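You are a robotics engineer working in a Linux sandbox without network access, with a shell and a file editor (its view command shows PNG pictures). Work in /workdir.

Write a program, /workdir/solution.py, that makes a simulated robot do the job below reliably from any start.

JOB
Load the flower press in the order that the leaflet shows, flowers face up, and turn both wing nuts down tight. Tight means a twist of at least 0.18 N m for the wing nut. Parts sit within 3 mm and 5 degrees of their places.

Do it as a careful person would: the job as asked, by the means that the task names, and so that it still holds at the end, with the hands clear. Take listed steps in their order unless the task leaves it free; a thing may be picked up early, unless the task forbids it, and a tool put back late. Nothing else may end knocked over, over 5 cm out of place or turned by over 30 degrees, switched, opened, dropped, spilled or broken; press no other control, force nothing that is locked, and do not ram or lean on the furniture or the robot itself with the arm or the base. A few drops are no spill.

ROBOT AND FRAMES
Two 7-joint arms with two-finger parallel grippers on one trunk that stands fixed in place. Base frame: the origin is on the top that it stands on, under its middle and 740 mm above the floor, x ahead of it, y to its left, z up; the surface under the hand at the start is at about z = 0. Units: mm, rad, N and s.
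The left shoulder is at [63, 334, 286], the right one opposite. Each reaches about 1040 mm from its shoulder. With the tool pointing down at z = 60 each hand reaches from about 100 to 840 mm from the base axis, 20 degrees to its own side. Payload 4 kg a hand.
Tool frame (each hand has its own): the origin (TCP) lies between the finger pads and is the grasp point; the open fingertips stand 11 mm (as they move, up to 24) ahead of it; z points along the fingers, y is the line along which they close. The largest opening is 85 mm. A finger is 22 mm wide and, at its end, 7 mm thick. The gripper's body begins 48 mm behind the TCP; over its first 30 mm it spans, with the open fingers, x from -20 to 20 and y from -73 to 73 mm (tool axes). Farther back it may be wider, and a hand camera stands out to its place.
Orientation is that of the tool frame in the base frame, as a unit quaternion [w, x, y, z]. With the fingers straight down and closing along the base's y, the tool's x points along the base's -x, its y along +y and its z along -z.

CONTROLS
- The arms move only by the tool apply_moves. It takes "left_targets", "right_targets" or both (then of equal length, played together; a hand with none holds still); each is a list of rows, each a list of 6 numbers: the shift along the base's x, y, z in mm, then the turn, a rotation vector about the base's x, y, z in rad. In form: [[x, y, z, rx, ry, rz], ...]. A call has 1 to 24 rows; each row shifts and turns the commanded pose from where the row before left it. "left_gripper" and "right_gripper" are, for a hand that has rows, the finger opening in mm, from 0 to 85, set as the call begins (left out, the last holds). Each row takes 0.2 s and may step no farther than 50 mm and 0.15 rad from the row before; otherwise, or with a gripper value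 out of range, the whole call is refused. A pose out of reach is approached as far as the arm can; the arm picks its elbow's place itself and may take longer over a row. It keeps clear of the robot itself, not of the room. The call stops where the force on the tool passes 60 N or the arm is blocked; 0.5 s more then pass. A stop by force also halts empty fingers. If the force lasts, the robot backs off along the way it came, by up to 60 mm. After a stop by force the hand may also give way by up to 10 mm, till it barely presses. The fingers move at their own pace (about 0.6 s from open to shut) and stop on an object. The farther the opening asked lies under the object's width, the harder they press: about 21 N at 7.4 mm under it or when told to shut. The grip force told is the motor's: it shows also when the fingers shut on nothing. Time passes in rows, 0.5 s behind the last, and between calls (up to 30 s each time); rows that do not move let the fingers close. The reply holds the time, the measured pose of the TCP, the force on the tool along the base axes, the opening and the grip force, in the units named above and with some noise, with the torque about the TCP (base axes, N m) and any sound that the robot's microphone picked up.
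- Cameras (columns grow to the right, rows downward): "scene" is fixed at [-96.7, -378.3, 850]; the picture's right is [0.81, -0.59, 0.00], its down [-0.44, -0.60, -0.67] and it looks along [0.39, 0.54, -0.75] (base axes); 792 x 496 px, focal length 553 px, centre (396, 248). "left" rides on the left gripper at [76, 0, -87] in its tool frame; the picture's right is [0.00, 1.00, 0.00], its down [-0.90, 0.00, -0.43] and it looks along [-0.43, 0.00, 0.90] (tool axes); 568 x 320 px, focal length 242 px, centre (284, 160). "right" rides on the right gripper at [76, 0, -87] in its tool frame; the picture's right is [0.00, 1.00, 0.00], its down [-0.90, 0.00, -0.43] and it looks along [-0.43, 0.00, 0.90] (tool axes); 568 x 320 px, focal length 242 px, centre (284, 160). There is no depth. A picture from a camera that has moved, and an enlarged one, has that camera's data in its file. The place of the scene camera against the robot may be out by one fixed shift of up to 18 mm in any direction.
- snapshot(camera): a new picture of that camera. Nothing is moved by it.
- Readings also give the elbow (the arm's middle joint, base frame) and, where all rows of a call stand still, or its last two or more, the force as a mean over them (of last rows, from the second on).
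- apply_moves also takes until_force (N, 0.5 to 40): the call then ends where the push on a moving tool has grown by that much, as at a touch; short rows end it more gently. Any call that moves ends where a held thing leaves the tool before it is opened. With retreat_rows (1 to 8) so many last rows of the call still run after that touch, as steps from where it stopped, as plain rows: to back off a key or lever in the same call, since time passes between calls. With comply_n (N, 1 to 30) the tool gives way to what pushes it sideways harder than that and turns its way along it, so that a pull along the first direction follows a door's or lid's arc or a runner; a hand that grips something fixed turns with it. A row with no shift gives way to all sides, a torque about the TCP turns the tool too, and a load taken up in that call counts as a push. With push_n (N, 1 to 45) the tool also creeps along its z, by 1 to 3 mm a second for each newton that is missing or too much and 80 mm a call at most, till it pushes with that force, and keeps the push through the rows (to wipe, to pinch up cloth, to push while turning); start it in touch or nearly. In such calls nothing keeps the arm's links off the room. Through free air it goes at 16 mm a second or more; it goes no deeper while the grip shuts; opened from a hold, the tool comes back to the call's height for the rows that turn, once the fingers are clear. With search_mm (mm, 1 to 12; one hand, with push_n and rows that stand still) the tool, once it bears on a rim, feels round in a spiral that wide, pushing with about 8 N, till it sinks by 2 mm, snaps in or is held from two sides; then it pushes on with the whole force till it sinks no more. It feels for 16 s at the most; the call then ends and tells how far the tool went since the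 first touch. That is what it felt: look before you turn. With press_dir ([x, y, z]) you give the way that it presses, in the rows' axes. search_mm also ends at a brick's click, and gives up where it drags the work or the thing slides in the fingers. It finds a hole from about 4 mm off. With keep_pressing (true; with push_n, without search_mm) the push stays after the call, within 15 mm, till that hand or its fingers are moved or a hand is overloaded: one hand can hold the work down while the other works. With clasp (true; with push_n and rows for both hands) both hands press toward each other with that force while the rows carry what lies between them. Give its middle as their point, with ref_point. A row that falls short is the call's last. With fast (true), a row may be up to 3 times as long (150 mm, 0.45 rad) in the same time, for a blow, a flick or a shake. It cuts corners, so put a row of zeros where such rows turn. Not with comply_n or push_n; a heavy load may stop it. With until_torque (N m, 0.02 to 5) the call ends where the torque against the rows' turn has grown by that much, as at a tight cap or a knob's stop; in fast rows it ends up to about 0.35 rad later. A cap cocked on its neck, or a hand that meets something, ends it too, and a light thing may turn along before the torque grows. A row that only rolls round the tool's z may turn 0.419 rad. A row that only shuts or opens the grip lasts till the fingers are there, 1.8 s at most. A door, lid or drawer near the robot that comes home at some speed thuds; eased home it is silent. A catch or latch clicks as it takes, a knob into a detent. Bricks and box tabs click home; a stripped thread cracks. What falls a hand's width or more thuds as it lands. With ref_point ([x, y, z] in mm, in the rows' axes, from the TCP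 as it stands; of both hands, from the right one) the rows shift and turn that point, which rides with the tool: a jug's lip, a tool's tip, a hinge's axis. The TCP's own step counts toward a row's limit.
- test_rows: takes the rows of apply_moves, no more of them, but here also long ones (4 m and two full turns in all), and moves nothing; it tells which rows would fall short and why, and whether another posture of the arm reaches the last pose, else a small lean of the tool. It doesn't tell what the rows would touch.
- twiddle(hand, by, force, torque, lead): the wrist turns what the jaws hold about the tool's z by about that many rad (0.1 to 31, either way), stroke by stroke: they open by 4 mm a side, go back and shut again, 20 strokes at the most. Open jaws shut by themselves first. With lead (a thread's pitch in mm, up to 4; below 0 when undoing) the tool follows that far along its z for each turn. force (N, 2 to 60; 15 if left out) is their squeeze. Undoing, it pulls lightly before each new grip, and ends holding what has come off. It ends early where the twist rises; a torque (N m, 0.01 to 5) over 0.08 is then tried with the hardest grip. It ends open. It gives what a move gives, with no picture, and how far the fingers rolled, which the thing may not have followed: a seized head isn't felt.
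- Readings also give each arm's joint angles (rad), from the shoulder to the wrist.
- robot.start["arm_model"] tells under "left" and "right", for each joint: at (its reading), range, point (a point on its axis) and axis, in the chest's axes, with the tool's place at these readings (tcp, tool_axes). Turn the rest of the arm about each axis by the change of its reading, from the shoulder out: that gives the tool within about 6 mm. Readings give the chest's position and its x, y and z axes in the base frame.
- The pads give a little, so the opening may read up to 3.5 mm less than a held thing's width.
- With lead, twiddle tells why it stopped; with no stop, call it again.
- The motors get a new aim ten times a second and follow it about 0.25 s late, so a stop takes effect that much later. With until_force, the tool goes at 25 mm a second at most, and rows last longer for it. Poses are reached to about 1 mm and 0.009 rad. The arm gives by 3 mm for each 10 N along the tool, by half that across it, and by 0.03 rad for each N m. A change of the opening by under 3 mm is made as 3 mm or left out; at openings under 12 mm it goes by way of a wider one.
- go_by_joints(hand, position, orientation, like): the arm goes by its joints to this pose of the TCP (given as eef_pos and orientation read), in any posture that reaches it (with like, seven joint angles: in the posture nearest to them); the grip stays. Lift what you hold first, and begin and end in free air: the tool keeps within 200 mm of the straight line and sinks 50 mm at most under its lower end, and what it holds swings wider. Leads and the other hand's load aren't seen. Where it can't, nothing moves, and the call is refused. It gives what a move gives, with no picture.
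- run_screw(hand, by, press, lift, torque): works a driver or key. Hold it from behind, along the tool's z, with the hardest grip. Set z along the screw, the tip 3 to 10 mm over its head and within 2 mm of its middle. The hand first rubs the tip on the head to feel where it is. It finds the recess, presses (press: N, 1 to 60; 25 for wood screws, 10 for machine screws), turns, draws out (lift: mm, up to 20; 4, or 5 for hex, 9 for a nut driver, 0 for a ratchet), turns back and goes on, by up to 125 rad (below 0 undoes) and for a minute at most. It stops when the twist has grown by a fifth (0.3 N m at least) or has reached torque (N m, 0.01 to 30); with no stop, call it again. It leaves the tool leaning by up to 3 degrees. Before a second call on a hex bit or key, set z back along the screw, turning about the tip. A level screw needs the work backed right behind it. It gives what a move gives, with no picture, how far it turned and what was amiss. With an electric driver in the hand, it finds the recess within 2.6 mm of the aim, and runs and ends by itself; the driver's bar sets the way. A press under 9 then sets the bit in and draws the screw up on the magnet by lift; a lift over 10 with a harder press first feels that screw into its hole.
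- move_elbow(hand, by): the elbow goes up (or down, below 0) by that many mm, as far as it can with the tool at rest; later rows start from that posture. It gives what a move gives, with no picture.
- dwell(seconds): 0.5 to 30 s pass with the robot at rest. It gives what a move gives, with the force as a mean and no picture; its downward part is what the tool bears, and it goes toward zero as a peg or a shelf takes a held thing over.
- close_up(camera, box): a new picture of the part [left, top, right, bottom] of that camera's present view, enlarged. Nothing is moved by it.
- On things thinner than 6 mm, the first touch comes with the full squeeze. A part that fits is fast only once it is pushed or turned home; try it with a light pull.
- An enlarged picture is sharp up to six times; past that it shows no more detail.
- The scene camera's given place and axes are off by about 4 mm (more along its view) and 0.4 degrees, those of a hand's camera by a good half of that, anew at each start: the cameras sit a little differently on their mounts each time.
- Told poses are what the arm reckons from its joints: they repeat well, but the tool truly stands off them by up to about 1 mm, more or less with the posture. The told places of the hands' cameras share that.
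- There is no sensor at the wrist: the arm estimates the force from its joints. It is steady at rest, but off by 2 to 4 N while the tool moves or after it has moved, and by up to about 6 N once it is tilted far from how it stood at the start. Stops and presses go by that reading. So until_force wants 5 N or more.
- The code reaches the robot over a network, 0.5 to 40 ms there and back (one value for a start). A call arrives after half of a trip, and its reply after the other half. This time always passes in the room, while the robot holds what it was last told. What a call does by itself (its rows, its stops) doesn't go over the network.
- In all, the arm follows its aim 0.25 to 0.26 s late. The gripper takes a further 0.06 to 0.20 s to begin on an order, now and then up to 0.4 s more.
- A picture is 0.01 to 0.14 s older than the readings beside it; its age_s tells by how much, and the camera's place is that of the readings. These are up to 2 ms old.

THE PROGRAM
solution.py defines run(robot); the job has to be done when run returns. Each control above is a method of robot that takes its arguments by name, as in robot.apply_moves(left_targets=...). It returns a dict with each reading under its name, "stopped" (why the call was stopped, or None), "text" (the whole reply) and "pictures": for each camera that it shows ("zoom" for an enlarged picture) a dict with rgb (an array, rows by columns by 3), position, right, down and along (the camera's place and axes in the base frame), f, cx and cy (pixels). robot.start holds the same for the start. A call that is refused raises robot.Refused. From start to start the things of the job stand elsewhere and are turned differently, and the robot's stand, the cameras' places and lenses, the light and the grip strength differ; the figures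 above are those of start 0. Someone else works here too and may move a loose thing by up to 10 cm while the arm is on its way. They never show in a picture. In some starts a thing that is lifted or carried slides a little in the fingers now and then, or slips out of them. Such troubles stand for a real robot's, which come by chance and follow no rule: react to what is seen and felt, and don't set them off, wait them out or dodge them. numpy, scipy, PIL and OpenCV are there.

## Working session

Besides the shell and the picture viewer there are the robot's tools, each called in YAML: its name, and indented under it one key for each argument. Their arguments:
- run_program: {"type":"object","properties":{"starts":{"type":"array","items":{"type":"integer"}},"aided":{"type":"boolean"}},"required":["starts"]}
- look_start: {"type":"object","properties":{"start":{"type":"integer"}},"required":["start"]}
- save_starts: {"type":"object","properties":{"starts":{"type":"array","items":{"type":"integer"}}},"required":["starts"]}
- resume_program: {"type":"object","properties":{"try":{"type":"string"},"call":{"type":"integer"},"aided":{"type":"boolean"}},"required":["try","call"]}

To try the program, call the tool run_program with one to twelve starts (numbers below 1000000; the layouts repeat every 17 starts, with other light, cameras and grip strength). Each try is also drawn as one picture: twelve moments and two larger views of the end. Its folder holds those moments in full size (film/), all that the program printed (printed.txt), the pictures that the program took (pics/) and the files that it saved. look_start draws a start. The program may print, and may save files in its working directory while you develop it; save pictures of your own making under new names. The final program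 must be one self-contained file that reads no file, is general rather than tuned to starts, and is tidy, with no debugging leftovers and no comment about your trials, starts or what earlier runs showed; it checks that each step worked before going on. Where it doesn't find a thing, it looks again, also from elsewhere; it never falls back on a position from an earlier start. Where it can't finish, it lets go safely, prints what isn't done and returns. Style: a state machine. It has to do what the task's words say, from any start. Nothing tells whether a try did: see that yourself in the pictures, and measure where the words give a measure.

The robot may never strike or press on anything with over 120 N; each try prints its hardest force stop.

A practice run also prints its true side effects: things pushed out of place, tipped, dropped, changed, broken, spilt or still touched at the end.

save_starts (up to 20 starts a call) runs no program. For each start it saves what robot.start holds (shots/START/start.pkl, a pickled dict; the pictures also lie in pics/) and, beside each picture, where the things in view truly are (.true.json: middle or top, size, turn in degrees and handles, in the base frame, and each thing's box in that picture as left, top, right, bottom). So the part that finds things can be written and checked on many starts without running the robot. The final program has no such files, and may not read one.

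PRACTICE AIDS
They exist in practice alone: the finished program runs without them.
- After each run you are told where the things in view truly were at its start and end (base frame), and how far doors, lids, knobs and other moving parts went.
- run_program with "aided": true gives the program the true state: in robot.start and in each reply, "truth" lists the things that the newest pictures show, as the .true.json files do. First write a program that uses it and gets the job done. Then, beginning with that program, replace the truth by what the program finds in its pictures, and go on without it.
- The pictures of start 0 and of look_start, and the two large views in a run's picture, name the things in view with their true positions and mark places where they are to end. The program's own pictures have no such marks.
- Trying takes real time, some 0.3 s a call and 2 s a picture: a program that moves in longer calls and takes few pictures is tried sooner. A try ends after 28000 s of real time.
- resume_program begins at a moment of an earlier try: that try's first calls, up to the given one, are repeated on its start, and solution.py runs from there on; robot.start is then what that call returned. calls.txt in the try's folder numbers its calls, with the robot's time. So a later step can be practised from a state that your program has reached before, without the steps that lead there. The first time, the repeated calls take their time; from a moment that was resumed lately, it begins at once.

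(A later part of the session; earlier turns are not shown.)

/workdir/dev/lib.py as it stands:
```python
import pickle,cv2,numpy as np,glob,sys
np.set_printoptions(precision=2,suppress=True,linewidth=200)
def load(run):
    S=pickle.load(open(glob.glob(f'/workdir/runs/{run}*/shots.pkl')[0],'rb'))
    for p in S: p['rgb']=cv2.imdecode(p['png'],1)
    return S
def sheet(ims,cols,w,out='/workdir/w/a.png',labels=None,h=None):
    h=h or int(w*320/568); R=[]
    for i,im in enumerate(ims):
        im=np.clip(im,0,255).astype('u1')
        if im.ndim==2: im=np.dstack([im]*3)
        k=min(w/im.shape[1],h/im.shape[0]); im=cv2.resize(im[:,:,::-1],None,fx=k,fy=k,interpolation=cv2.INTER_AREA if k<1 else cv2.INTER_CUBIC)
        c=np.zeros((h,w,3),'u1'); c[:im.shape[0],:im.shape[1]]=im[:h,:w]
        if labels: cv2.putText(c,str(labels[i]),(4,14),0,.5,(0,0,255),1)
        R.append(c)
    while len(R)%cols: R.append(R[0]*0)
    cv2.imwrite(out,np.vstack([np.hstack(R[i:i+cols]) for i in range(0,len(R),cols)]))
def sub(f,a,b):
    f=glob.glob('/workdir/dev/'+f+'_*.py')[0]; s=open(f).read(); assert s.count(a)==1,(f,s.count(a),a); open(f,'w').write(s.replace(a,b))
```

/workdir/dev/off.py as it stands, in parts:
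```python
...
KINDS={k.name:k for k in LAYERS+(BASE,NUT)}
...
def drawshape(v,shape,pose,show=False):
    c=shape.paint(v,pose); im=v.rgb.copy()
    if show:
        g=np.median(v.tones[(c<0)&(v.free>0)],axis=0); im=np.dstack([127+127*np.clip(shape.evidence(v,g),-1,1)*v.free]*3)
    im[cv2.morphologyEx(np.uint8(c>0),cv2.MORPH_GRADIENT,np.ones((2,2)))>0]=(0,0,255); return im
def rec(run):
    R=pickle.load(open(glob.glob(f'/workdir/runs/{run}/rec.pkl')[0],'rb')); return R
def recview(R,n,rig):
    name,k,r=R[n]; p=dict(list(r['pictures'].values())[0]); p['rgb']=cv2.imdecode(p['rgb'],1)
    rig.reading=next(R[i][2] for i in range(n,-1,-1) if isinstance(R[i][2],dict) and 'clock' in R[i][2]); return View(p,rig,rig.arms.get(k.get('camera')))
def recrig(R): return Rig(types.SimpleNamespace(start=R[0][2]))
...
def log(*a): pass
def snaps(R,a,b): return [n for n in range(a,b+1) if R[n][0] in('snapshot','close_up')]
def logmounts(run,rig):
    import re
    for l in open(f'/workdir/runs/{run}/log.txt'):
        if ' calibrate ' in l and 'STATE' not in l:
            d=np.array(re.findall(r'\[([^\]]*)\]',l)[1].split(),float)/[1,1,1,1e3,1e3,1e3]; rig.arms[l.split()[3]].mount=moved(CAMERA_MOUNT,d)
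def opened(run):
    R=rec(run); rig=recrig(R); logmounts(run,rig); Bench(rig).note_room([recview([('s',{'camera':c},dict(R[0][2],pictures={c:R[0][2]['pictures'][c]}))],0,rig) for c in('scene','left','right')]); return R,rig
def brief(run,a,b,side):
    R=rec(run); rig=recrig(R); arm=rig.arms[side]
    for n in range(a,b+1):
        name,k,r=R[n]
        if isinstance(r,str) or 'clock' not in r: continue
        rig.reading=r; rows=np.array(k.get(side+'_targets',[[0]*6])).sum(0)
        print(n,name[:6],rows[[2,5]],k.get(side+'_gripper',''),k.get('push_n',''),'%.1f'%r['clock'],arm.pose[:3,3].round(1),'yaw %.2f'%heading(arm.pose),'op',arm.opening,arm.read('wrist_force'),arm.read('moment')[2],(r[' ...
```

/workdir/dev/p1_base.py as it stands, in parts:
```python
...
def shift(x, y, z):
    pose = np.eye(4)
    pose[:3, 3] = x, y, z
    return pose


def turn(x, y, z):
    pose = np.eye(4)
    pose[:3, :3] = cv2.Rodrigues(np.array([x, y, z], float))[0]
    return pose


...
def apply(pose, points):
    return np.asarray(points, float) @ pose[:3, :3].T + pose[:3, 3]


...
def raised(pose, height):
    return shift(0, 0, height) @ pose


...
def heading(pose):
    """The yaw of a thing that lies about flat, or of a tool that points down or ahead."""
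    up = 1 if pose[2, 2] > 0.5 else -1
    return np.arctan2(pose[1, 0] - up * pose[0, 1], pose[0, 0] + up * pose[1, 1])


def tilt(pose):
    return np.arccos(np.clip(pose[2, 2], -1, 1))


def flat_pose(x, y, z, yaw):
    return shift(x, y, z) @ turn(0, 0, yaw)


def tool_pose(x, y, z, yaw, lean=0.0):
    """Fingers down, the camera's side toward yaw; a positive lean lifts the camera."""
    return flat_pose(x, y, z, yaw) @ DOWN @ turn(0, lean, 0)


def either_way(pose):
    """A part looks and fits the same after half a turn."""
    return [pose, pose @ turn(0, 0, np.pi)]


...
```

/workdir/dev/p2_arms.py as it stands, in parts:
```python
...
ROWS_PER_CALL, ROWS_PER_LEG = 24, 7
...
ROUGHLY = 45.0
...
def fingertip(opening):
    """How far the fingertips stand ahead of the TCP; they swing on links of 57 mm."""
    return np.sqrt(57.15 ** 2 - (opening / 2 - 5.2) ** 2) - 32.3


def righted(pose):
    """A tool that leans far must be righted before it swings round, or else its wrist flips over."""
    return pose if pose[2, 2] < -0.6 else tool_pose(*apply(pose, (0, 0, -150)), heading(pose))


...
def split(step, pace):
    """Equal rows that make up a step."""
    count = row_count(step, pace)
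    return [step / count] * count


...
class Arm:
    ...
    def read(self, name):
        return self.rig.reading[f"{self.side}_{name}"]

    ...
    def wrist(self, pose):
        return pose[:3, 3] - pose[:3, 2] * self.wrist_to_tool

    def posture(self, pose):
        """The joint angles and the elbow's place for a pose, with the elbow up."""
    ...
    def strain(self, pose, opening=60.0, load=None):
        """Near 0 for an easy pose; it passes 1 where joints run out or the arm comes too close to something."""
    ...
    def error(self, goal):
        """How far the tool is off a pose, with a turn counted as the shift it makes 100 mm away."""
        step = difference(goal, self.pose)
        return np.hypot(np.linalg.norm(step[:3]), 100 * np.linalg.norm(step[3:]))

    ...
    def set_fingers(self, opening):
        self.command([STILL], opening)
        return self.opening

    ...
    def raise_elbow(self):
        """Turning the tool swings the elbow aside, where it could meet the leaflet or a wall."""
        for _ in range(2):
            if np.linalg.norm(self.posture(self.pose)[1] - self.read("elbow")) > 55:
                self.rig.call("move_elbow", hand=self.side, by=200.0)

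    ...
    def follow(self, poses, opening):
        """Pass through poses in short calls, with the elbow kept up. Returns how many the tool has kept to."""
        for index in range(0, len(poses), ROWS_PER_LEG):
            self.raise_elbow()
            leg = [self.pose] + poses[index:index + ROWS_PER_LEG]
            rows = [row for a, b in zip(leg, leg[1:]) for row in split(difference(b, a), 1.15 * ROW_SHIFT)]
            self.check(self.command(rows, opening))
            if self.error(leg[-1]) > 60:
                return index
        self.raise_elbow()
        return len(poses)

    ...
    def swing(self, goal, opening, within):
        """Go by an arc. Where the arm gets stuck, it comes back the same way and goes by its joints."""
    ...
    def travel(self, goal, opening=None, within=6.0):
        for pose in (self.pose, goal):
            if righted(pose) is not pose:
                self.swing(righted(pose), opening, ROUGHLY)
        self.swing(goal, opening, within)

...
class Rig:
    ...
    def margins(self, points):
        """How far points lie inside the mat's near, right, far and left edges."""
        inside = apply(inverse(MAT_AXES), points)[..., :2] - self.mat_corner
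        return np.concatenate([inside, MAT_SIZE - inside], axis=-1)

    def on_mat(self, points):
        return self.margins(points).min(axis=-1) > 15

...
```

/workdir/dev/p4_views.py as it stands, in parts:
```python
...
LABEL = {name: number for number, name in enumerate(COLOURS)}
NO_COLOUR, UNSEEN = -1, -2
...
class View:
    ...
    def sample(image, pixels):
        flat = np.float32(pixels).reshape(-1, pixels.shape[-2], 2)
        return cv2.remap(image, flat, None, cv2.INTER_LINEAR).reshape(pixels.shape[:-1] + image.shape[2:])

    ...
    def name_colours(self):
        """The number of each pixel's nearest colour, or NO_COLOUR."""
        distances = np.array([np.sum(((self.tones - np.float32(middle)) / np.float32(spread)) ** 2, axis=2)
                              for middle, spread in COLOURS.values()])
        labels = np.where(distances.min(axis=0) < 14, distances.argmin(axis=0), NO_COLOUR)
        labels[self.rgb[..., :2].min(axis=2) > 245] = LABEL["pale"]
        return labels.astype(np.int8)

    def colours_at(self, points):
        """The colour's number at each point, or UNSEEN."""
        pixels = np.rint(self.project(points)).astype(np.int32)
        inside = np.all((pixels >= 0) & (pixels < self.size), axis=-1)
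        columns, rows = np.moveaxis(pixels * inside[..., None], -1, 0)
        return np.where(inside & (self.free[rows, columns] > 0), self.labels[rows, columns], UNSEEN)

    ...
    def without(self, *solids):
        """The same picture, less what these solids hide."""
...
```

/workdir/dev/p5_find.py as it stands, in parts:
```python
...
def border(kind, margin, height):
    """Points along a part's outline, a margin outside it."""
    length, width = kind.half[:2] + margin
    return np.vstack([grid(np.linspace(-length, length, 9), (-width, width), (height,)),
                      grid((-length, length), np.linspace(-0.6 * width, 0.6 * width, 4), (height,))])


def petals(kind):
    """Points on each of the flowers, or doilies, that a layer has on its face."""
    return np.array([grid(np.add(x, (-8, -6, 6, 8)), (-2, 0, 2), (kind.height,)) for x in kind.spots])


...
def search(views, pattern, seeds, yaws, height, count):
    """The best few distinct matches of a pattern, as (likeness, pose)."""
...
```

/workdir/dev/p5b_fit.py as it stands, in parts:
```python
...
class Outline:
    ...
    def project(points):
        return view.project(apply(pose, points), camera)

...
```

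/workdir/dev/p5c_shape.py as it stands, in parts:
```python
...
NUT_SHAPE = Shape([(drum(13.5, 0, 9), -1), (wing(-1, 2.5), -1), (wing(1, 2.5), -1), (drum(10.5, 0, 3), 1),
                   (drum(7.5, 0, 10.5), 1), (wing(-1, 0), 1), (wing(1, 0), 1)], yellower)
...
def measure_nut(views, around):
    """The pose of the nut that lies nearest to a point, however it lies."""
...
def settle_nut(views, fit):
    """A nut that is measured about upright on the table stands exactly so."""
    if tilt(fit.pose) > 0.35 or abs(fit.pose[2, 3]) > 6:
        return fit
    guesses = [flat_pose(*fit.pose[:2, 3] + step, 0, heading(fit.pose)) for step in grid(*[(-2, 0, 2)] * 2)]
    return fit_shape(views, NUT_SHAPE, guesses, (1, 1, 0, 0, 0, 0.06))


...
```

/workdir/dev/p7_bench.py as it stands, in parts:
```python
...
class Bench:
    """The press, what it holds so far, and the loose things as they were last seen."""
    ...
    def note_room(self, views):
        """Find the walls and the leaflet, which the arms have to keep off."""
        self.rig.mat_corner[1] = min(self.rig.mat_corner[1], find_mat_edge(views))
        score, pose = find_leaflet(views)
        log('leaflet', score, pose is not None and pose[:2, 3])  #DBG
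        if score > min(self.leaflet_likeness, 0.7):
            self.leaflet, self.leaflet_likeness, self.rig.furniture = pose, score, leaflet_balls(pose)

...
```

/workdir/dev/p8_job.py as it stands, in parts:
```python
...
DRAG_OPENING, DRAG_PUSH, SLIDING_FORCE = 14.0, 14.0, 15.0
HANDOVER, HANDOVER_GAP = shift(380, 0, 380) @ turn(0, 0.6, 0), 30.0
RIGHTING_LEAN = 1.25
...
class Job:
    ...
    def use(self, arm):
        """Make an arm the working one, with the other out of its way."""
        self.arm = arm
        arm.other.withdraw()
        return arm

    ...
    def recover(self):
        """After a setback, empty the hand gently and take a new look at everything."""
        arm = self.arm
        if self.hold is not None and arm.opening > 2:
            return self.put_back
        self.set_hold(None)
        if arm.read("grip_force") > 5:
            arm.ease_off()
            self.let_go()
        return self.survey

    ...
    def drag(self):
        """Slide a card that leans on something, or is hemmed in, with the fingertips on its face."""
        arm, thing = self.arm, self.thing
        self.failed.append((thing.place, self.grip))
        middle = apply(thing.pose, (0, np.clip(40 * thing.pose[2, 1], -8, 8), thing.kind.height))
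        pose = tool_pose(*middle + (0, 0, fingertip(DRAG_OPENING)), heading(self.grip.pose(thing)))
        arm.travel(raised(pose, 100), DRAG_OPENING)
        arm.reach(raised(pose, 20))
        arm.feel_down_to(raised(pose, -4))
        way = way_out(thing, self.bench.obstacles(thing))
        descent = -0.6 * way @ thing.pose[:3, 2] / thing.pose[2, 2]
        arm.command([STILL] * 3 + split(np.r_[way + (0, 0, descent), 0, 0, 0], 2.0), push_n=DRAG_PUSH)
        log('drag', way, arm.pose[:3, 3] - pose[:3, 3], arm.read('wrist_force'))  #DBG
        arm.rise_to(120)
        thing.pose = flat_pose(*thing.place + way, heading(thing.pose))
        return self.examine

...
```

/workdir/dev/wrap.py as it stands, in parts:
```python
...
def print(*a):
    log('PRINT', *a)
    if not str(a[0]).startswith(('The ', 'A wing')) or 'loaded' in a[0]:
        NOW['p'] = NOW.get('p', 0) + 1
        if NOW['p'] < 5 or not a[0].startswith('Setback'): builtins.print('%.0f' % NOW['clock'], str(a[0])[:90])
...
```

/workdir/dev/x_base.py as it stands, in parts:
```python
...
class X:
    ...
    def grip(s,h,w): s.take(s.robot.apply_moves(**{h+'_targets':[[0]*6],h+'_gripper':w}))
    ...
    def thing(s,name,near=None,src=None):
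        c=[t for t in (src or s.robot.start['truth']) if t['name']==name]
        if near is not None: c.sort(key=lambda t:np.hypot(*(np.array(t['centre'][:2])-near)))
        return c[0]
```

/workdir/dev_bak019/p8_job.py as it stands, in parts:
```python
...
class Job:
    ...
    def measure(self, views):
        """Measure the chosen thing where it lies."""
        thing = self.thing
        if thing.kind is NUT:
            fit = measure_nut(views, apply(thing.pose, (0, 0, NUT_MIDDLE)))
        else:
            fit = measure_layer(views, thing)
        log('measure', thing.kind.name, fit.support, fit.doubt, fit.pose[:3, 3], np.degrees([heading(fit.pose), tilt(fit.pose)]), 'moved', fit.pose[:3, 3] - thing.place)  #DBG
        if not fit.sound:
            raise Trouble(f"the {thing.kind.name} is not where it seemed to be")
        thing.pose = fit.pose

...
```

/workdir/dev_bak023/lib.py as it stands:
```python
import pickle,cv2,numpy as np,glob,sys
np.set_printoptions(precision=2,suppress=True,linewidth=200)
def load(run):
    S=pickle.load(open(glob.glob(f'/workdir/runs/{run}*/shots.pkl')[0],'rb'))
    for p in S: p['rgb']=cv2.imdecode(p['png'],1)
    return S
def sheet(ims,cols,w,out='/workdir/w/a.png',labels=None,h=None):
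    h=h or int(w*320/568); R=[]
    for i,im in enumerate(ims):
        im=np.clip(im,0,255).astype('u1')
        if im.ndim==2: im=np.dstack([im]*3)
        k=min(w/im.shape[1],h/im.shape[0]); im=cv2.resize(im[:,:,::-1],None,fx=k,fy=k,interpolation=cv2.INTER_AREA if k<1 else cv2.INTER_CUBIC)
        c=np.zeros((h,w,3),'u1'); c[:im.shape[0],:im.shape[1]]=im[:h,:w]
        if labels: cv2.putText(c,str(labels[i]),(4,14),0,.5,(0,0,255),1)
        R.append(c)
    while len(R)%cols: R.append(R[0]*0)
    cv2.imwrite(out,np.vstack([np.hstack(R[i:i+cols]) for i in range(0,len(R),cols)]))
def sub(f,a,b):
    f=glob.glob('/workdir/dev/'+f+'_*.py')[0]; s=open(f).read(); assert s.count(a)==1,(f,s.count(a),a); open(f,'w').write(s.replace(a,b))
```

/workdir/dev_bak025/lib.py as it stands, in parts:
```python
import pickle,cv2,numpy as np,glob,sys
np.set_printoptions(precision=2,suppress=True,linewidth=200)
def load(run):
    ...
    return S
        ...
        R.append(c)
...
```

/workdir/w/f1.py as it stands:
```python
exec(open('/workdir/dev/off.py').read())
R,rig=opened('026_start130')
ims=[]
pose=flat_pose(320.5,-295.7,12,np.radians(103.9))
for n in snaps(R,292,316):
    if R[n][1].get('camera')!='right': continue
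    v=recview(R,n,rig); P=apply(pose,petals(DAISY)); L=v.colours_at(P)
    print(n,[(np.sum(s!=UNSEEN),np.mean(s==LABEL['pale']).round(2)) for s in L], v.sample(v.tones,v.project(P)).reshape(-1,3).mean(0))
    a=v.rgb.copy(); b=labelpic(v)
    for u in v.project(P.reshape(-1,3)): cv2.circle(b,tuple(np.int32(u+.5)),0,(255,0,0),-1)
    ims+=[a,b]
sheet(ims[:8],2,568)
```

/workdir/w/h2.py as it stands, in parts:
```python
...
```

View /workdir/w/a.png

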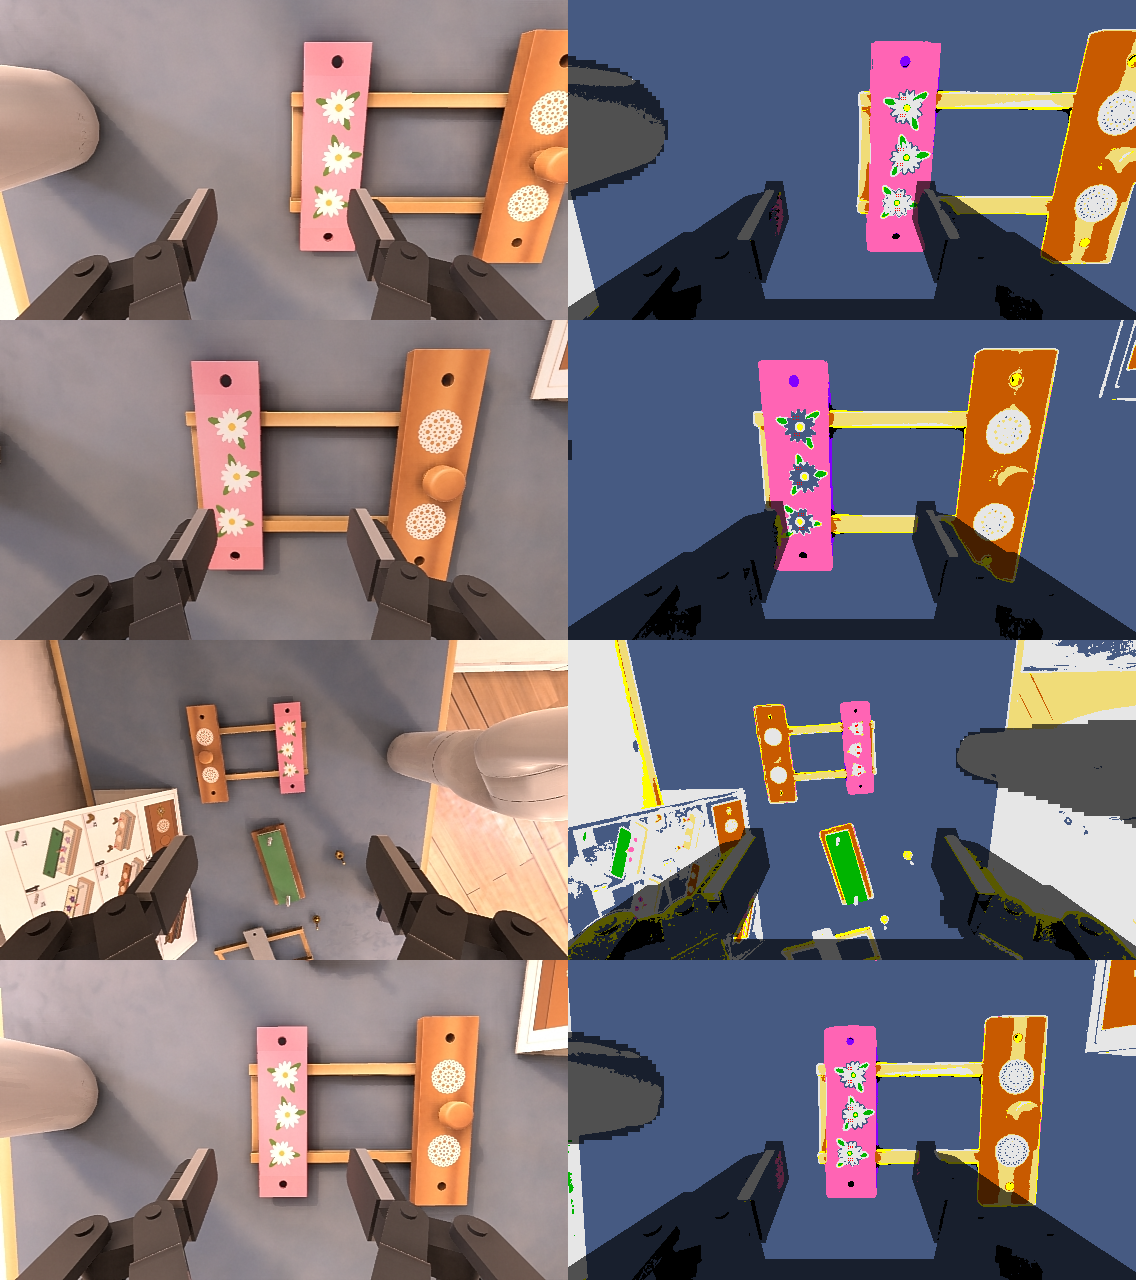

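```bash
cd /workdir; cat > w/f2.py <<'E'
exec(open('/workdir/dev/off.py').read())
import re
out=[]
for d in sorted(glob.glob('/workdir/runs/02[2-6]_start*'))[int(sys.argv[1])::2]:
    run=d.split('/')[-1]; R=rec(run); rig=recrig(R); logmounts(run,rig)
    for c in('scene','left','right'): recview([('s',{'camera':c},dict(R[0][2],pictures={c:R[0][2]['pictures'][c]}))],0,rig)
    seen=set()
    for l in open(d+'/log.txt'):
        m=re.search(r'^ *(\d+) +\d+ measure (\D+) ([\d.]+) [\d.]+ \[([^\]]*)\] \[([^\]]*)\] (\w+)',l)
        if not m or 'nut' in m.group(2): continue
        p=np.array(m.group(4).split(),float); yaw,ti=np.array(m.group(5).split(),float); n=int(m.group(1)); kind=KINDS[m.group(2)]
        if ti>0 or p[2]!=12: continue
        pose=flat_pose(*p,np.radians(yaw))
        for i in snaps(R,n-4,n)[-2:]:
            if i in seen: continue
            seen.add(i); v=recview(R,i,rig)
            B=apply(pose,border(kind,-5,kind.height)); L=v.colours_at(B); ok=L!=UNSEEN
            own=np.mean(L[ok]==LABEL[kind.colour]) if ok.sum()>8 else 1
            P=apply(pose,np.vstack(petals(kind))) if kind.spots else None
            Lp=v.colours_at(P) if kind.spots else np.zeros(0); okp=Lp!=UNSEEN
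            mk=np.mean(Lp[okp]==LABEL[kind.marks]) if okp.sum()>8 else 1
            mat=np.median(v.rgb[(v.labels==0)&(v.free>0)],axis=0)
            out.append((run,i,kind.name,own,mk,np.bincount(L[ok]+1,minlength=9),np.bincount(Lp[okp].astype(int)+1,minlength=9),np.median(v.sample(v.rgb,v.project(B))[ok],axis=0),np.median(v.sample(v.tones,v.project(B))[ok],axis=0),mat))
pickle.dump(out,open('w/f2_%s.pkl'%sys.argv[1],'wb'))
E
(python3 w/f2.py 0 & python3 w/f2.py 1; wait) 2>&1 | grep -v -i warn | tail; python3 - <<'E'
import pickle,numpy as np
np.set_printoptions(precision=2,suppress=True,linewidth=200)
o=pickle.load(open('/workdir/w/f2_0.pkl','rb'))+pickle.load(open('/workdir/w/f2_1.pkl','rb')); print(len(o))
print('own'); 
for r in sorted(o,key=lambda r:r[3])[:22]: print(r[0],r[1],r[2],'%.2f'%r[3],r[5],r[7].round(),r[8],r[9])
print('marks')
for r in sorted(o,key=lambda r:r[4])[:22]: print(r[0],r[1],r[2],'%.2f'%r[4],r[6],r[9])
E
```

```text
885
own
024_start104 422 top board 0.55 [ 0  0  0  0  0  0 11  9  0] [227. 157. 108.] [ 0.38 -0.42  0.14] [131. 134. 142.]
024_start110 362 top board 0.60 [ 0  0  0  0  0  0 12  8  0] [208. 132.  85.] [ 0.38 -0.44  0.16] [116. 111. 115.]
024_start114 156 violet blotter 0.71 [ 0  5 12  0  0  0  0  0  0] [226. 230. 214.] [ 0.02 -0.12  0.48] [131. 138. 146.]
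024_start104 417 top board 0.75 [ 0  0  0  0  0  0 18  6  0] [206. 135.  82.] [ 0.42 -0.49  0.05] [122. 125. 135.]
024_start114 159 violet blotter 0.77 [ 0  6 20  0  0  0  0  0  0] [222. 223. 198.] [ 0.03 -0.15  0.43] [133. 140. 147.]
024_start113 350 top board 0.78 [ 0  0  0  0  0  0 18  5  0] [178. 118.  72.] [ 0.42 -0.46  0.08] [103. 108. 117.]
024_start114 154 violet blotter 0.80 [ 0  5 20  0  0  0  0  0  0] [232. 234. 214.] [ 0.02 -0.14  0.46] [138. 145. 153.]
024_start113 355 top board 0.81 [ 0  0  0  0  0  0 21  5  0] [177. 121.  76.] [ 0.41 -0.46  0.09] [103. 109. 119.]
024_start110 357 top board 0.83 [ 0  0  0  0  0  0 20  4  0] [178. 109.  67.] [ 0.41 -0.48  0.03] [110. 105. 110.]
026_start130 344 daisy blotter 0.87 [ 0  2  0  1 20  0  0  0  0] [255. 184. 188.] [0.23 0.01 0.16] [170. 156. 156.]
026_start134 174 violet blotter 0.87 [ 0  0 20  0  0  0  0  3  0] [240. 222. 201.] [ 0.15 -0.23  0.61] [105. 113. 132.]
026_start130 115 violet blotter 0.92 [ 0  2 24  0  0  0  0  0  0] [255. 220. 186.] [ 0.05 -0.18  0.38] [159. 146. 147.]
024_start108 206 daisy blotter 0.94 [ 0  0  0  0 15  0  0  0  1] [215. 136. 151.] [0.51 0.02 0.19] [103. 111. 120.]
023_start13 205 daisy blotter 0.94 [ 0  0  0  0 17  0  0  0  1] [201. 113. 130.] [0.53 0.03 0.23] [88. 88. 97.]
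025_start115 332 daisy blotter 0.94 [ 0  0  0  1 17  0  0  0  0] [203. 119. 137.] [0.53 0.03 0.19] [ 93.  96. 107.]
025_start125 296 daisy blotter 0.94 [ 0  0  0  0 17  0  0  1  0] [170. 105. 123.] [0.55 0.03 0.18] [78. 85. 98.]
025_start125 298 daisy blotter 0.94 [ 0  0  0  0 17  0  0  0  1] [198. 122. 144.] [0.52 0.03 0.19] [ 91.  99. 113.]
023_start13 202 daisy blotter 0.95 [ 0  0  0  0 18  0  0  0  1] [183. 102. 116.] [0.55 0.03 0.22] [79. 79. 88.]
025_start115 330 daisy blotter 0.95 [ 0  0  0  0 18  0  0  0  1] [201. 116. 134.] [0.54 0.03 0.22] [ 88.  91. 101.]
022_start31 180 daisy blotter 0.95 [ 0  0  0  0 18  0  0  0  1] [226. 132. 151.] [0.54 0.02 0.16] [109. 111. 125.]
022_start31 182 daisy blotter 0.95 [ 0  0  0  0 18  0  0  1  0] [225. 132. 151.] [0.52 0.03 0.18] [107. 109. 121.]
026_start132 244 daisy blotter 0.95 [ 0  0  0  0 18  0  0  0  1] [184. 109. 120.] [0.53 0.01 0.24] [79. 83. 91.]
marks
026_start130 296 daisy blotter 0.00 [ 0 36  0  0  0  0  0  0  0] [140. 128. 128.]
026_start130 316 daisy blotter 0.00 [ 0 36  0  0  0  0  0  0  0] [145. 133. 132.]
026_start130 342 daisy blotter 0.00 [ 0 36  0  0  0  0  0  0  0] [148. 136. 136.]
026_start130 313 daisy blotter 0.56 [ 0 16 20  0  0  0  0  0  0] [153. 140. 140.]
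022_start32 214 daisy blotter 0.64 [ 0 13 23  0  0  0  0  0  0] [112. 120. 125.]
024_start113 355 top board 0.67 [ 0  0 16  0  0  0  2  6  0] [103. 109. 119.]
026_start127 366 top board 0.67 [ 0  0 16  0  0  0  1  7  0] [121. 125. 137.]
024_start113 352 top board 0.75 [ 0  0 18  0  0  0  0  6  0] [113. 119. 130.]
026_start130 363 daisy blotter 0.78 [ 0  8 28  0  0  0  0  0  0] [149. 136. 137.]
024_start113 329 top board 0.79 [ 0  0 19  0  0  0  2  3  0] [ 98. 103. 111.]
022_start32 298 top board 0.83 [ 0  0 20  0  0  0  1  3  0] [117. 125. 129.]
024_start111 338 top board 0.83 [ 0  0 20  0  0  0  0  4  0] [ 88.  97. 106.]
024_start113 324 top board 0.83 [ 0  0 20  0  0  0  1  3  0] [ 98. 103. 111.]
022_start32 295 top board 0.88 [ 0  0 21  0  0  0  1  2  0] [108. 116. 120.]
024_start111 343 top board 0.88 [ 0  0 21  0  0  0  0  3  0] [ 86.  94. 102.]
024_start106 366 top board 0.88 [ 0  0 21  0  0  0  2  1  0] [107. 111. 120.]
026_start130 429 top board 0.88 [ 0  1 21  0  0  0  1  1  0] [151. 139. 139.]
026_start134 423 top board 0.88 [ 0  0 21  0  0  0  0  3  0] [106. 113. 131.]
026_start134 425 top board 0.88 [ 0  0 21  0  0  0  0  3  0] [112. 119. 137.]
026_start134 428 top board 0.88 [ 0  0 21  0  0  0  0  3  0] [107. 114. 131.]
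024_start114 273 daisy blotter 0.89 [ 0  4 32  0  0  0  0  0  0] [121. 127. 133.]
022_start32 293 top board 0.92 [ 0  0 22  0  0  0  1  1  0] [108. 116. 120.]
```

```bash
cd /workdir; cat > w/f3.py <<'E'
exec(open('/workdir/dev/off.py').read())
out=[]
rng=np.random.default_rng(0)
for d in sorted(glob.glob('/workdir/runs/02[2-6]_start*'))[int(sys.argv[1])::2]:
    run=d.split('/')[-1]; R,rig=opened(run); b=Bench(rig); b.leaflet=None
    S=[i for i in range(1,len(R)) if R[i][0]=='snapshot']
    for i in list(S[:3])+list(rng.choice(S,10)):
        v=recview(R,i,rig)
        rays,eye=v.rays(1),v.pose[:3,3]
        on=rig.on_mat(eye-rays*eye[2]/np.minimum(rays[...,2:],-0.01))&(v.free>0)
        v2=v.without(apply(np.eye(4),rig.furniture[:,:3]+(0,0,20))) if len(rig.furniture) else v
        on&=v2.free>0
        m=on&(v.labels==0); t=v.tones[...,2][m]
        if m.sum()>3000: out.append((run,i,bool(v.arm),[np.mean(t>x) for x in(.3,.35,.4,.45)],cv2.resize(v.rgb,(284,160)).astype('u1'),cv2.resize(np.uint8(m&(v.tones[...,2]>.38))*255,(284,160))))
pickle.dump(out,open('w/f3_%s.pkl'%sys.argv[1],'wb'))
E
(python3 w/f3.py 0 & python3 w/f3.py 1; wait) 2>&1 | grep -v -i warn | tail; python3 - <<'E'
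exec(open('/workdir/dev/lib.py').read())
o=pickle.load(open('/workdir/w/f3_0.pkl','rb'))+pickle.load(open('/workdir/w/f3_1.pkl','rb')); print(len(o))
o.sort(key=lambda r:-r[3][2])
for r in o[:14]: print(r[:3],np.array(r[3]))
print(np.percentile([r[3] for r in o],[50,90,97,99],axis=0))
sheet([x for r in o[:10] for x in r[4:6]],4,284)
E
```

```text
701
('023_start13', np.int64(312), True) [0.1  0.07 0.05 0.01]
('025_start125', np.int64(254), True) [0.1  0.06 0.03 0.01]
('024_start103', np.int64(531), True) [0.13 0.06 0.03 0.  ]
('024_start103', np.int64(580), True) [0.13 0.06 0.03 0.01]
('023_start13', np.int64(292), True) [0.08 0.05 0.02 0.  ]
('024_start114', np.int64(154), True) [0.03 0.02 0.02 0.02]
('023_start34', np.int64(47), True) [0.07 0.04 0.02 0.  ]
('024_start111', np.int64(352), True) [0.09 0.06 0.02 0.  ]
('026_start130', np.int64(75), True) [0.07 0.04 0.02 0.01]
('024_start104', np.int64(81), True) [0.02 0.02 0.02 0.02]
('022_start20', np.int64(1007), True) [0.05 0.03 0.01 0.01]
('023_start17', np.int64(80), True) [0.05 0.03 0.01 0.01]
('026_start130', np.int64(25), True) [0.01 0.01 0.01 0.01]
('022_start32', np.int64(324), True) [0.01 0.01 0.01 0.01]
[[0.   0.   0.   0.  ]
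 [0.04 0.01 0.   0.  ]
 [0.06 0.03 0.01 0.  ]
 [0.09 0.05 0.02 0.01]]
```

View /workdir/w/a.png

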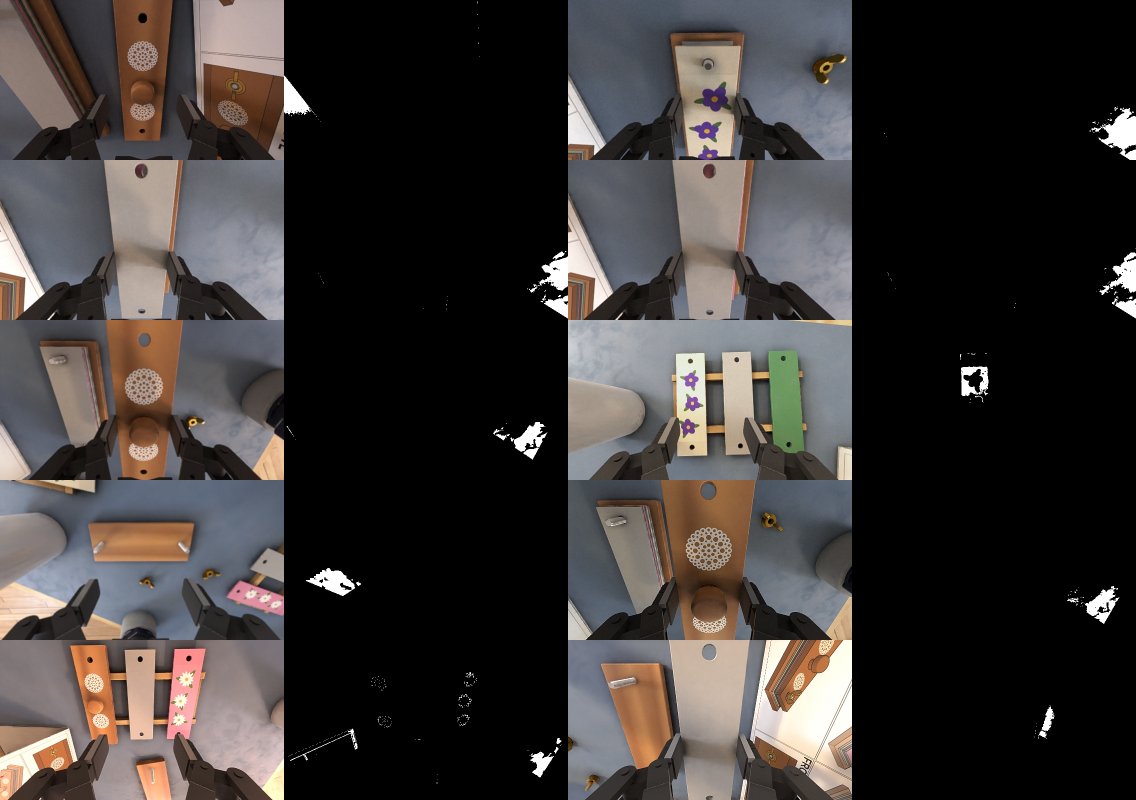

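```bash
cd /workdir; python3 - <<'E'
exec(open('dev/lib.py').read())
sub('p4','''        labels[self.rgb[..., :2].min(axis=2) > 245] = LABEL["pale"]
''','''        # Near the top of a camera's range, pale things lose the tint that tells them from the mat.
        level = self.rgb[..., :2].min(axis=2)
        labels[(level > 245) | (level > 205) & (labels == LABEL["mat"]) & (self.tones[..., 2] > 0.33)] = LABEL["pale"]
''')
E
python3 w/f1.py; cat > w/e1.py <<'E'
exec(open('/workdir/dev/off.py').read())
for d in sorted(glob.glob('/workdir/runs/02[2346]_start*')):
    run=d.split('/')[-1]; R,rig=opened(run); arm=rig.arms['right']
    V=[recview(R,i,rig) for i in [i for i in range(1,40) if R[i][0]=='snapshot'][:3]]; Bench(rig).note_room(V)
    E=[(rig.margins(np.array(r['right_elbow']))[1],i,np.round(r['right_elbow'])) for i,(_,_,r) in enumerate(R) if isinstance(r,dict) and 'clock' in r]
    m=min(E,key=first); rig.reading=R[m[1]][2]
    print(run,int(run.split('start')[1])%17,rig.mat_corner.round(),'%.0f'%m[0],m[1:],'plan %.0f'%rig.margins(arm.posture(arm.pose)[1])[1],R[m[1]][0],[i for i,(_,_,r) in enumerate(R) if isinstance(r,dict) and 'blocked' in (r.get('stopped') or '')])
E
python3 w/e1.py | sort -k5 -n | awk '{print}' | sort -t']' -k2 -n | head -30
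```

```text
293 [(np.int64(12), np.float64(1.0)), (np.int64(12), np.float64(1.0)), (np.int64(12), np.float64(1.0))] [-0.08 -0.07  0.56]
296 [(np.int64(12), np.float64(1.0)), (np.int64(12), np.float64(1.0)), (np.int64(12), np.float64(1.0))] [ 0.   -0.06  0.54]
303 [(np.int64(12), np.float64(1.0)), (np.int64(12), np.float64(1.0)), (np.int64(12), np.float64(1.0))] [ 0.03 -0.14  0.71]
308 [(np.int64(12), np.float64(1.0)), (np.int64(12), np.float64(1.0)), (np.int64(12), np.float64(1.0))] [-0.08 -0.04  0.51]
310 [(np.int64(12), np.float64(1.0)), (np.int64(12), np.float64(1.0)), (np.int64(12), np.float64(1.0))] [-0.08 -0.06  0.54]
313 [(np.int64(12), np.float64(1.0)), (np.int64(12), np.float64(1.0)), (np.int64(12), np.float64(1.0))] [-0.05 -0.06  0.53]
316 [(np.int64(12), np.float64(1.0)), (np.int64(12), np.float64(1.0)), (np.int64(12), np.float64(1.0))] [-0.02 -0.08  0.56]
026_start133 14 [ -40. -505.] 39 (169, array([ 250., -425.,  649.])) plan 148 apply_moves [169]
026_start129 10 [ -40. -520.] 70 (241, array([ 255., -407.,  651.])) plan 160 apply_moves []
026_start136 0 [ -40. -505.] 71 (234, array([ 251., -392.,  656.])) plan 144 apply_moves []
026_start138 2 [ -40. -505.] 73 (208, array([ 268., -386.,  648.])) plan 95 apply_moves []
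026_start131 12 [ -40. -505.] 77 (264, array([ 226., -391.,  668.])) plan 95 apply_moves []
026_start134 15 [ -40. -505.] 80 (258, array([ 241., -385.,  662.])) plan 104 apply_moves []
024_start108 6 [ -40. -584.] 84 (842, array([ 460., -417.,  383.])) plan 127 apply_moves []
026_start130 11 [ -40. -648.] 97 (0, array([ 170., -528.,  641.])) plan 300 start []
024_start105 3 [ -40. -583.] 108 (397, array([ 284., -427.,  628.])) plan 152 apply_moves []
024_start110 8 [ -40. -688.] 113 (0, array([ 240., -538.,  604.])) plan 340 start []
026_start135 16 [ -40. -512.] 113 (264, array([ 236., -359.,  667.])) plan 101 apply_moves []
024_start114 12 [ -40. -512.] 122 (202, array([  69., -384.,  703.])) plan 171 apply_moves []
022_start29 12 [ -40. -512.] 124 (151, array([  69., -382.,  703.])) plan 172 apply_moves []
024_start106 4 [ -40. -696.] 127 (958, array([ 323., -515.,  558.])) plan 373 apply_moves []
024_start107 5 [ -40. -505.] 127 (325, array([ 406., -303.,  524.])) plan 301 apply_moves []
024_start112 10 [ -40. -505.] 127 (816, array([ 398., -305.,  535.])) plan 171 apply_moves []
024_start109 7 [ -40. -576.] 129 (0, array([ 263., -403.,  647.])) plan 250 start []
022_start22 5 [ -40. -505.] 130 (139, array([  59., -371.,  705.])) plan 164 apply_moves []
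026_start127 8 [ -40. -688.] 131 (0, array([ 216., -525.,  625.])) plan 340 start []
026_start132 13 [ -40. -576.] 134 (168, array([ 253., -400.,  653.])) plan 216 apply_moves []
022_start26 9 [ -40. -576.] 136 (262, array([ 345., -379.,  591.])) plan 171 apply_moves []
023_start34 0 [ -40. -520.] 136 (142, array([  66., -378.,  704.])) plan 179 apply_moves []
026_start128 9 [ -40. -576.] 138 (343, array([ 328., -380.,  606.])) plan 171 apply_moves []
022_start24 7 [ -40. -584.] 139 (0, array([ 252., -403.,  653.])) plan 255 start []
023_start51 0 [ -40. -505.] 140 (1086, array([  55., -361.,  705.])) plan 164 apply_moves []
024_start111 9 [ -40. -576.] 140 (0, array([ 220., -400.,  669.])) plan 240 start []
022_start31 14 [ -40. -505.] 141 (133, array([  55., -360.,  706.])) plan 165 apply_moves []
023_start49 15 [ -40. -512.] 147 (1076, array([  54., -361.,  706.])) plan 171 apply_moves []
022_start19 2 [ -40. -527.] 148 (143, array([  63., -374.,  704.])) plan 186 apply_moves []
022_start33 16 [ -40. -519.] 148 (180, array([  57., -367.,  705.])) plan 178 apply_moves []
```

```bash
cd /workdir; cat > w/g1.py <<'E'
exec(open('/workdir/dev/off.py').read())
brief('026_start131',376,386,'right'); brief('026_start129',404,413,'right')
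ims=[]
for run,a,b in (('026_start131',368,378),('026_start129',397,407)):
    R,rig=opened(run); V=[recview(R,i,rig) for i in range(a,b) if R[i][0]=='close_up']
    p={'026_start131':(181.5,66.8,7),'026_start129':(126.3,186.7,7)}[run]
    F0=measure_nut(V,np.array(p)); F=settle_nut(V,F0); print(F0.support,F0.pose[:3,3],tilt(F0.pose),F.support,F.pose[:3,3])
    ims+=[drawshape(v,NUT_SHAPE,F.pose) for v in V]
sheet(ims,3,380,h=275)
E
python3 w/g1.py; grep -h "flange" runs/026_start131/log.txt | head; sed -n '/did not close/,$p' runs/026_start131/log.txt | grep -E "measure|survey |closed" | head -5
```

```text
376 apply_ [-58.49   0.  ]   447.1 [182.1  66.7  71.3] yaw 2.26 op 40.5 [-0.2, -0.4, 0.5] 0.04 
378 apply_ [-19.49   0.  ]   449.3 [181.   66.7  52.2] yaw 2.27 op 40.5 [1.4, -0.6, 0.0] 0.02 
379 apply_ [-0.39 -0.01]   450.0 [181.4  67.2  51.5] yaw 2.26 op 40.5 [0.5, -1.3, 0.5] 0.11 
380 apply_ [-21.69   0.  ]   451.5 [181.8  65.6  30.4] yaw 2.26 op 40.5 [0.8, -0.8, -0.4] 0.24 
381 apply_ [0. 0.] 18.3  452.4 [181.7  67.2  30.7] yaw 2.26 op 18.5 [1.3, -1.5, -0.8] 0.02 
382 apply_ [-9.  0.]   454.2 [181.8  66.8  24.1] yaw 2.26 op 18.5 [0.1, -0.8, 0.6] 0.15 stopped in row 5 (right h
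383 apply_ [0. 0.] 0.0  455.1 [181.7  66.8  23.9] yaw 2.26 op 0.0 [0.3, -0.4, 0.0] 0.07 
384 apply_ [0.1 0. ]   456.0 [181.8  66.9  24.1] yaw 2.26 op 0.0 [0.3, -0.3, -0.1] 0.06 
385 apply_ [0. 0.] 47.0  457.1 [181.8  66.6  23.9] yaw 2.26 op 47.3 [0.9, -0.3, -0.4] 0.14 
386 apply_ [106.1   0. ]   458.7 [181.4  66.5 130.2] yaw 2.26 op 47.3 [1.2, 0.6, -1.6] 0.03 
404 apply_ [-0.69  0.83] 40.0  484.4 [126.3 187.1 130.1] yaw 0.44 op 40.0 [-1.7, 0.0, 1.3] -0.02 
405 apply_ [-58.29   0.  ]   485.3 [126.4 186.5  71. ] yaw 0.45 op 40.0 [-1.9, -0.1, 0.4] 0.02 
407 apply_ [-11.76  -0.03]   487.5 [127.9 184.6  59.8] yaw 0.42 op 40.0 [-1.8, 1.0, 0.7] 0.01 
408 apply_ [-22.56  -0.  ]   489.0 [127.4 185.   37. ] yaw 0.42 op 40.0 [-0.8, 1.0, 1.4] 0.02 
409 apply_ [0. 0.] 18.3  490.1 [127.4 185.   36.9] yaw 0.42 op 18.0 [-1.2, 1.1, 1.5] 0.02 
410 apply_ [-9.  0.]   491.6 [127.1 184.9  28.5] yaw 0.42 op 18.0 [-1.0, 0.6, 1.0] 0.12 
411 apply_ [0. 0.] 0.0  492.7 [127.1 184.9  28.4] yaw 0.42 op 0.0 [-1.1, 0.7, 1.1] 0.11 
412 apply_ [0.33 0.  ]   493.6 [127.2 184.9  28.4] yaw 0.42 op 0.0 [-1.1, 0.9, 1.0] 0.12 
413 apply_ [0. 0.] 47.0  494.8 [127.1 184.9  28.4] yaw 0.42 op 46.8 [-1.1, 0.8, 1.1] 0.12 
0.8609197012517324 [181.15  66.88   1.09] 3.332000937312528e-08 0.8468831629775256 [181.54  66.82   0.  ]
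0.6640790295929448 [127.95 184.87   7.52] 0.0 0.6640790295929448 [127.95 184.87   7.52]
 382  454 flange 30.70 24.10 18.50 [0.1, -0.8, 0.6]
 411  488 flange 29.20 25.00 18.70 [1.1, 1.4, 1.6]
 446  530 flange 29.00 25.30 18.00 [0.3, 0.4, -0.1]
 485  580 flange 30.20 24.70 18.70 [-2.1, -0.2, 4.0]
 517  620 flange 77.90 73.10 18.00 [0.1, 1.1, 0.0]
 394  468 survey [340.76 145.32   0.36] ('wing', [239.0, 99.0], 1.0, True) ('wing', [125.0, 48.0], 0.97, True)
 401  476 measure wing nut 0.87 0.00 [233.28  97.44   0.  ] [151.   0.] True
 404  479 measure wing nut 0.88 0.00 [233.29  97.67   0.  ] [151.07   0.  ] True
 412  489 closed 14.70
 431  512 survey [340.76 145.32   0.36] ('wing', [243.0, 212.0], 1.0, True) ('wing', [125.0, 47.0], 1.0, True) ('wing', [547.0, -72.0], 0.31, True)
```

View /workdir/w/a.png

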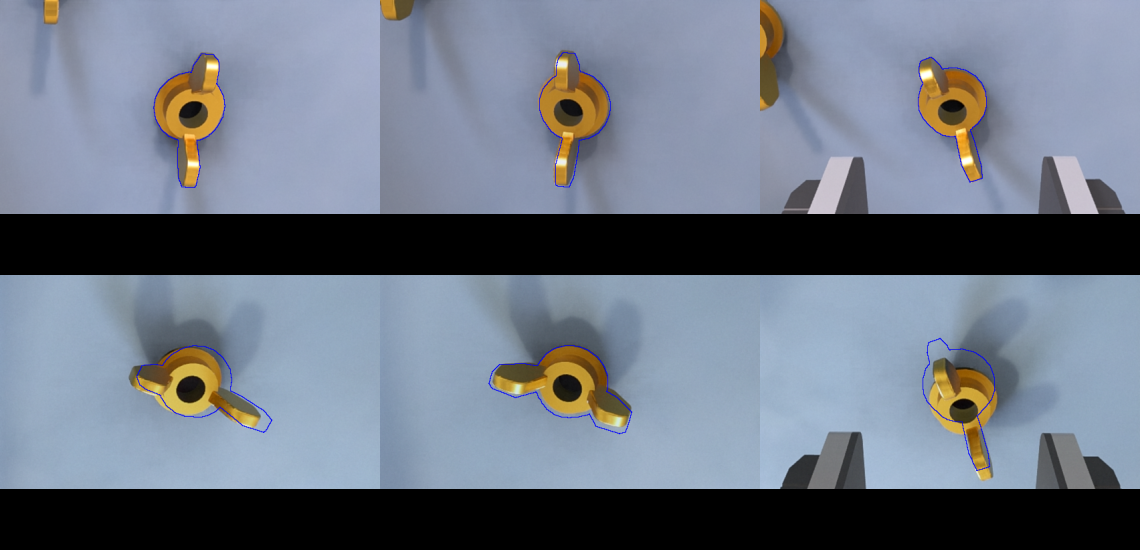

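```bash
cd /workdir; python3 - <<'E'
exec(open('dev/lib.py').read())
sub('p8','shift(380, 0, 380) @ turn(0, 0.6, 0)','shift(380, 90, 380) @ turn(0, 0.6, 0)')
sub('p8','''        if self.hold is not None and arm.opening > 2:''','''        if self.hold is not None and arm.set_fingers(0) > 2:''')
sub('p8','''        arm, thing = self.arm, self.thing
        self.failed.append((thing.place, self.grip))
        middle = apply(thing.pose, (0, np.clip(40 * thing.pose[2, 1], -8, 8), thing.kind.height))
        pose = tool_pose(*middle + (0, 0, fingertip(DRAG_OPENING)), heading(self.grip.pose(thing)))
        arm.travel(raised(pose, 100), DRAG_OPENING)
''','''        thing = self.thing
        self.failed.append((thing.place, self.grip))
        middle = apply(thing.pose, (0, np.clip(40 * thing.pose[2, 1], -8, 8), thing.kind.height))
        poses = either_way(tool_pose(*middle + (0, 0, fingertip(DRAG_OPENING)), heading(thing.pose)))
        arm, pose = min(itertools.product(self.rig.arms.values(), poses),
                        key=lambda plan: plan[0].strain(plan[1], DRAG_OPENING) + plan[0].error(plan[1]) / 1000)
        self.use(arm).travel(raised(pose, 100), DRAG_OPENING)
''')
sub('p2','''        for index in range(0, len(poses), ROWS_PER_LEG):
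            self.raise_elbow()
            leg = [self.pose] + poses[index:index + ROWS_PER_LEG]
''','''        count = ROWS_PER_LEG // (2 if any(map(leans_far, [self.pose] + poses)) else 1)
        for index in range(0, len(poses), count):
            self.raise_elbow()
            leg = [self.pose] + poses[index:index + count]
''')
sub('p2','''def righted(pose):
    """A tool that leans far must be righted before it swings round, or else its wrist flips over."""
    return pose if pose[2, 2] < -0.6 else tool_pose(*apply(pose, (0, 0, -150)), heading(pose))
''','''def leans_far(pose):
    return pose[2, 2] > -0.6


def righted(pose):
    """A tool that leans far must be righted before it swings round, or else its wrist flips over."""
    return tool_pose(*apply(pose, (0, 0, -150)), heading(pose)) if leans_far(pose) else pose
''')
sub('p2','''        for pose in (self.pose, goal):
            if righted(pose) is not pose:
                self.swing(righted(pose), opening, ROUGHLY)
''','''        for pose in filter(leans_far, (self.pose, goal)):
            self.swing(righted(pose), opening, ROUGHLY)
''')
E
python3 w/h2.py | cut -c1-120 | sed -n '1,2p;11,12p'
python3 - <<'E'
exec(open('/workdir/dev/off.py').read())
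R,rig=opened('026_start133'); rig.mat_corner[1]=-505
for side,arm in rig.arms.items():
    H=HANDOVER@tool_pose(0,0,0,-np.sign(arm.shoulder[1])*np.pi/2,np.pi/2)
    for p in (H,H@shift(0,0,-100),H@shift(30,0,0),H@shift(-30,0,0),righted(H)): print(side,arm.posture(p)[0],'%.1f'%arm.strain(p),rig.margins(arm.posture(p)[1]).round(), rig.margins(arm.wrist(p)).round())
E
```

```text
left 22 rows cost 0.0 q6 1.52 q5 0.0 q7 0.8 | 12 rows cost 0.4 q6 1.31 q5 1.4 q7 2.1
left 12 rows cost 0.2 q6 1.45 q5 1.2 q7 2.0 | 22 rows cost 0.0 q6 1.53 q5 0.0 q7 0.9
right 19 rows cost 0.0 q6 1.54 q5 0.2 q7 1.7 | 12 rows cost 1.4 q6 0.94 q5 1.9 q7 2.1
right 12 rows cost 0.8 q6 1.08 q5 1.6 q7 1.9 | 19 rows cost 0.0 q6 1.53 q5 0.2 q7 1.8
left [-0.21  0.46  0.    2.22 -1.38  1.66  2.09] 0.4 [353. 819. 427. 236.] [492. 821. 288. 234.]
left [-0.49  0.51  0.    2.11 -1.14  1.81  2.07] 0.1 [362. 875. 418. 180.] [512. 919. 268. 136.]
left [-0.2   0.43  0.    2.14 -1.4   1.68  1.98] 0.4 [338. 817. 442. 238.] [508. 818. 272. 237.]
left [-0.23  0.52  0.    2.29 -1.36  1.64  2.21] 0.4 [372. 822. 408. 233.] [475. 824. 305. 231.]
left [0.27 0.04 0.   1.58 0.   1.52 0.7 ] 0.0 [181. 808. 599. 247.] [460. 665. 320. 390.]
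right [ 0.33  0.48  0.    2.18 -1.87  1.42  2.09] 1.4 [226. 195. 554. 860.] [369. 214. 411. 841.]
right [ 0.03  0.45  0.    2.24 -1.6   1.56  2.1 ] 0.8 [216. 139. 564. 916.] [349. 116. 431. 939.]
right [ 0.32  0.44  0.    2.11 -1.84  1.4   1.98] 1.3 [212. 191. 568. 864.] [385. 211. 395. 844.]
right [ 0.35  0.53  0.    2.25 -1.9   1.45  2.2 ] 1.5 [243. 201. 537. 854.] [352. 218. 428. 837.]
right [ 0.7   0.25  0.    1.33 -0.    1.56  0.27] 0.0 [125. 220. 655. 835.] [401. 371. 379. 684.]
```

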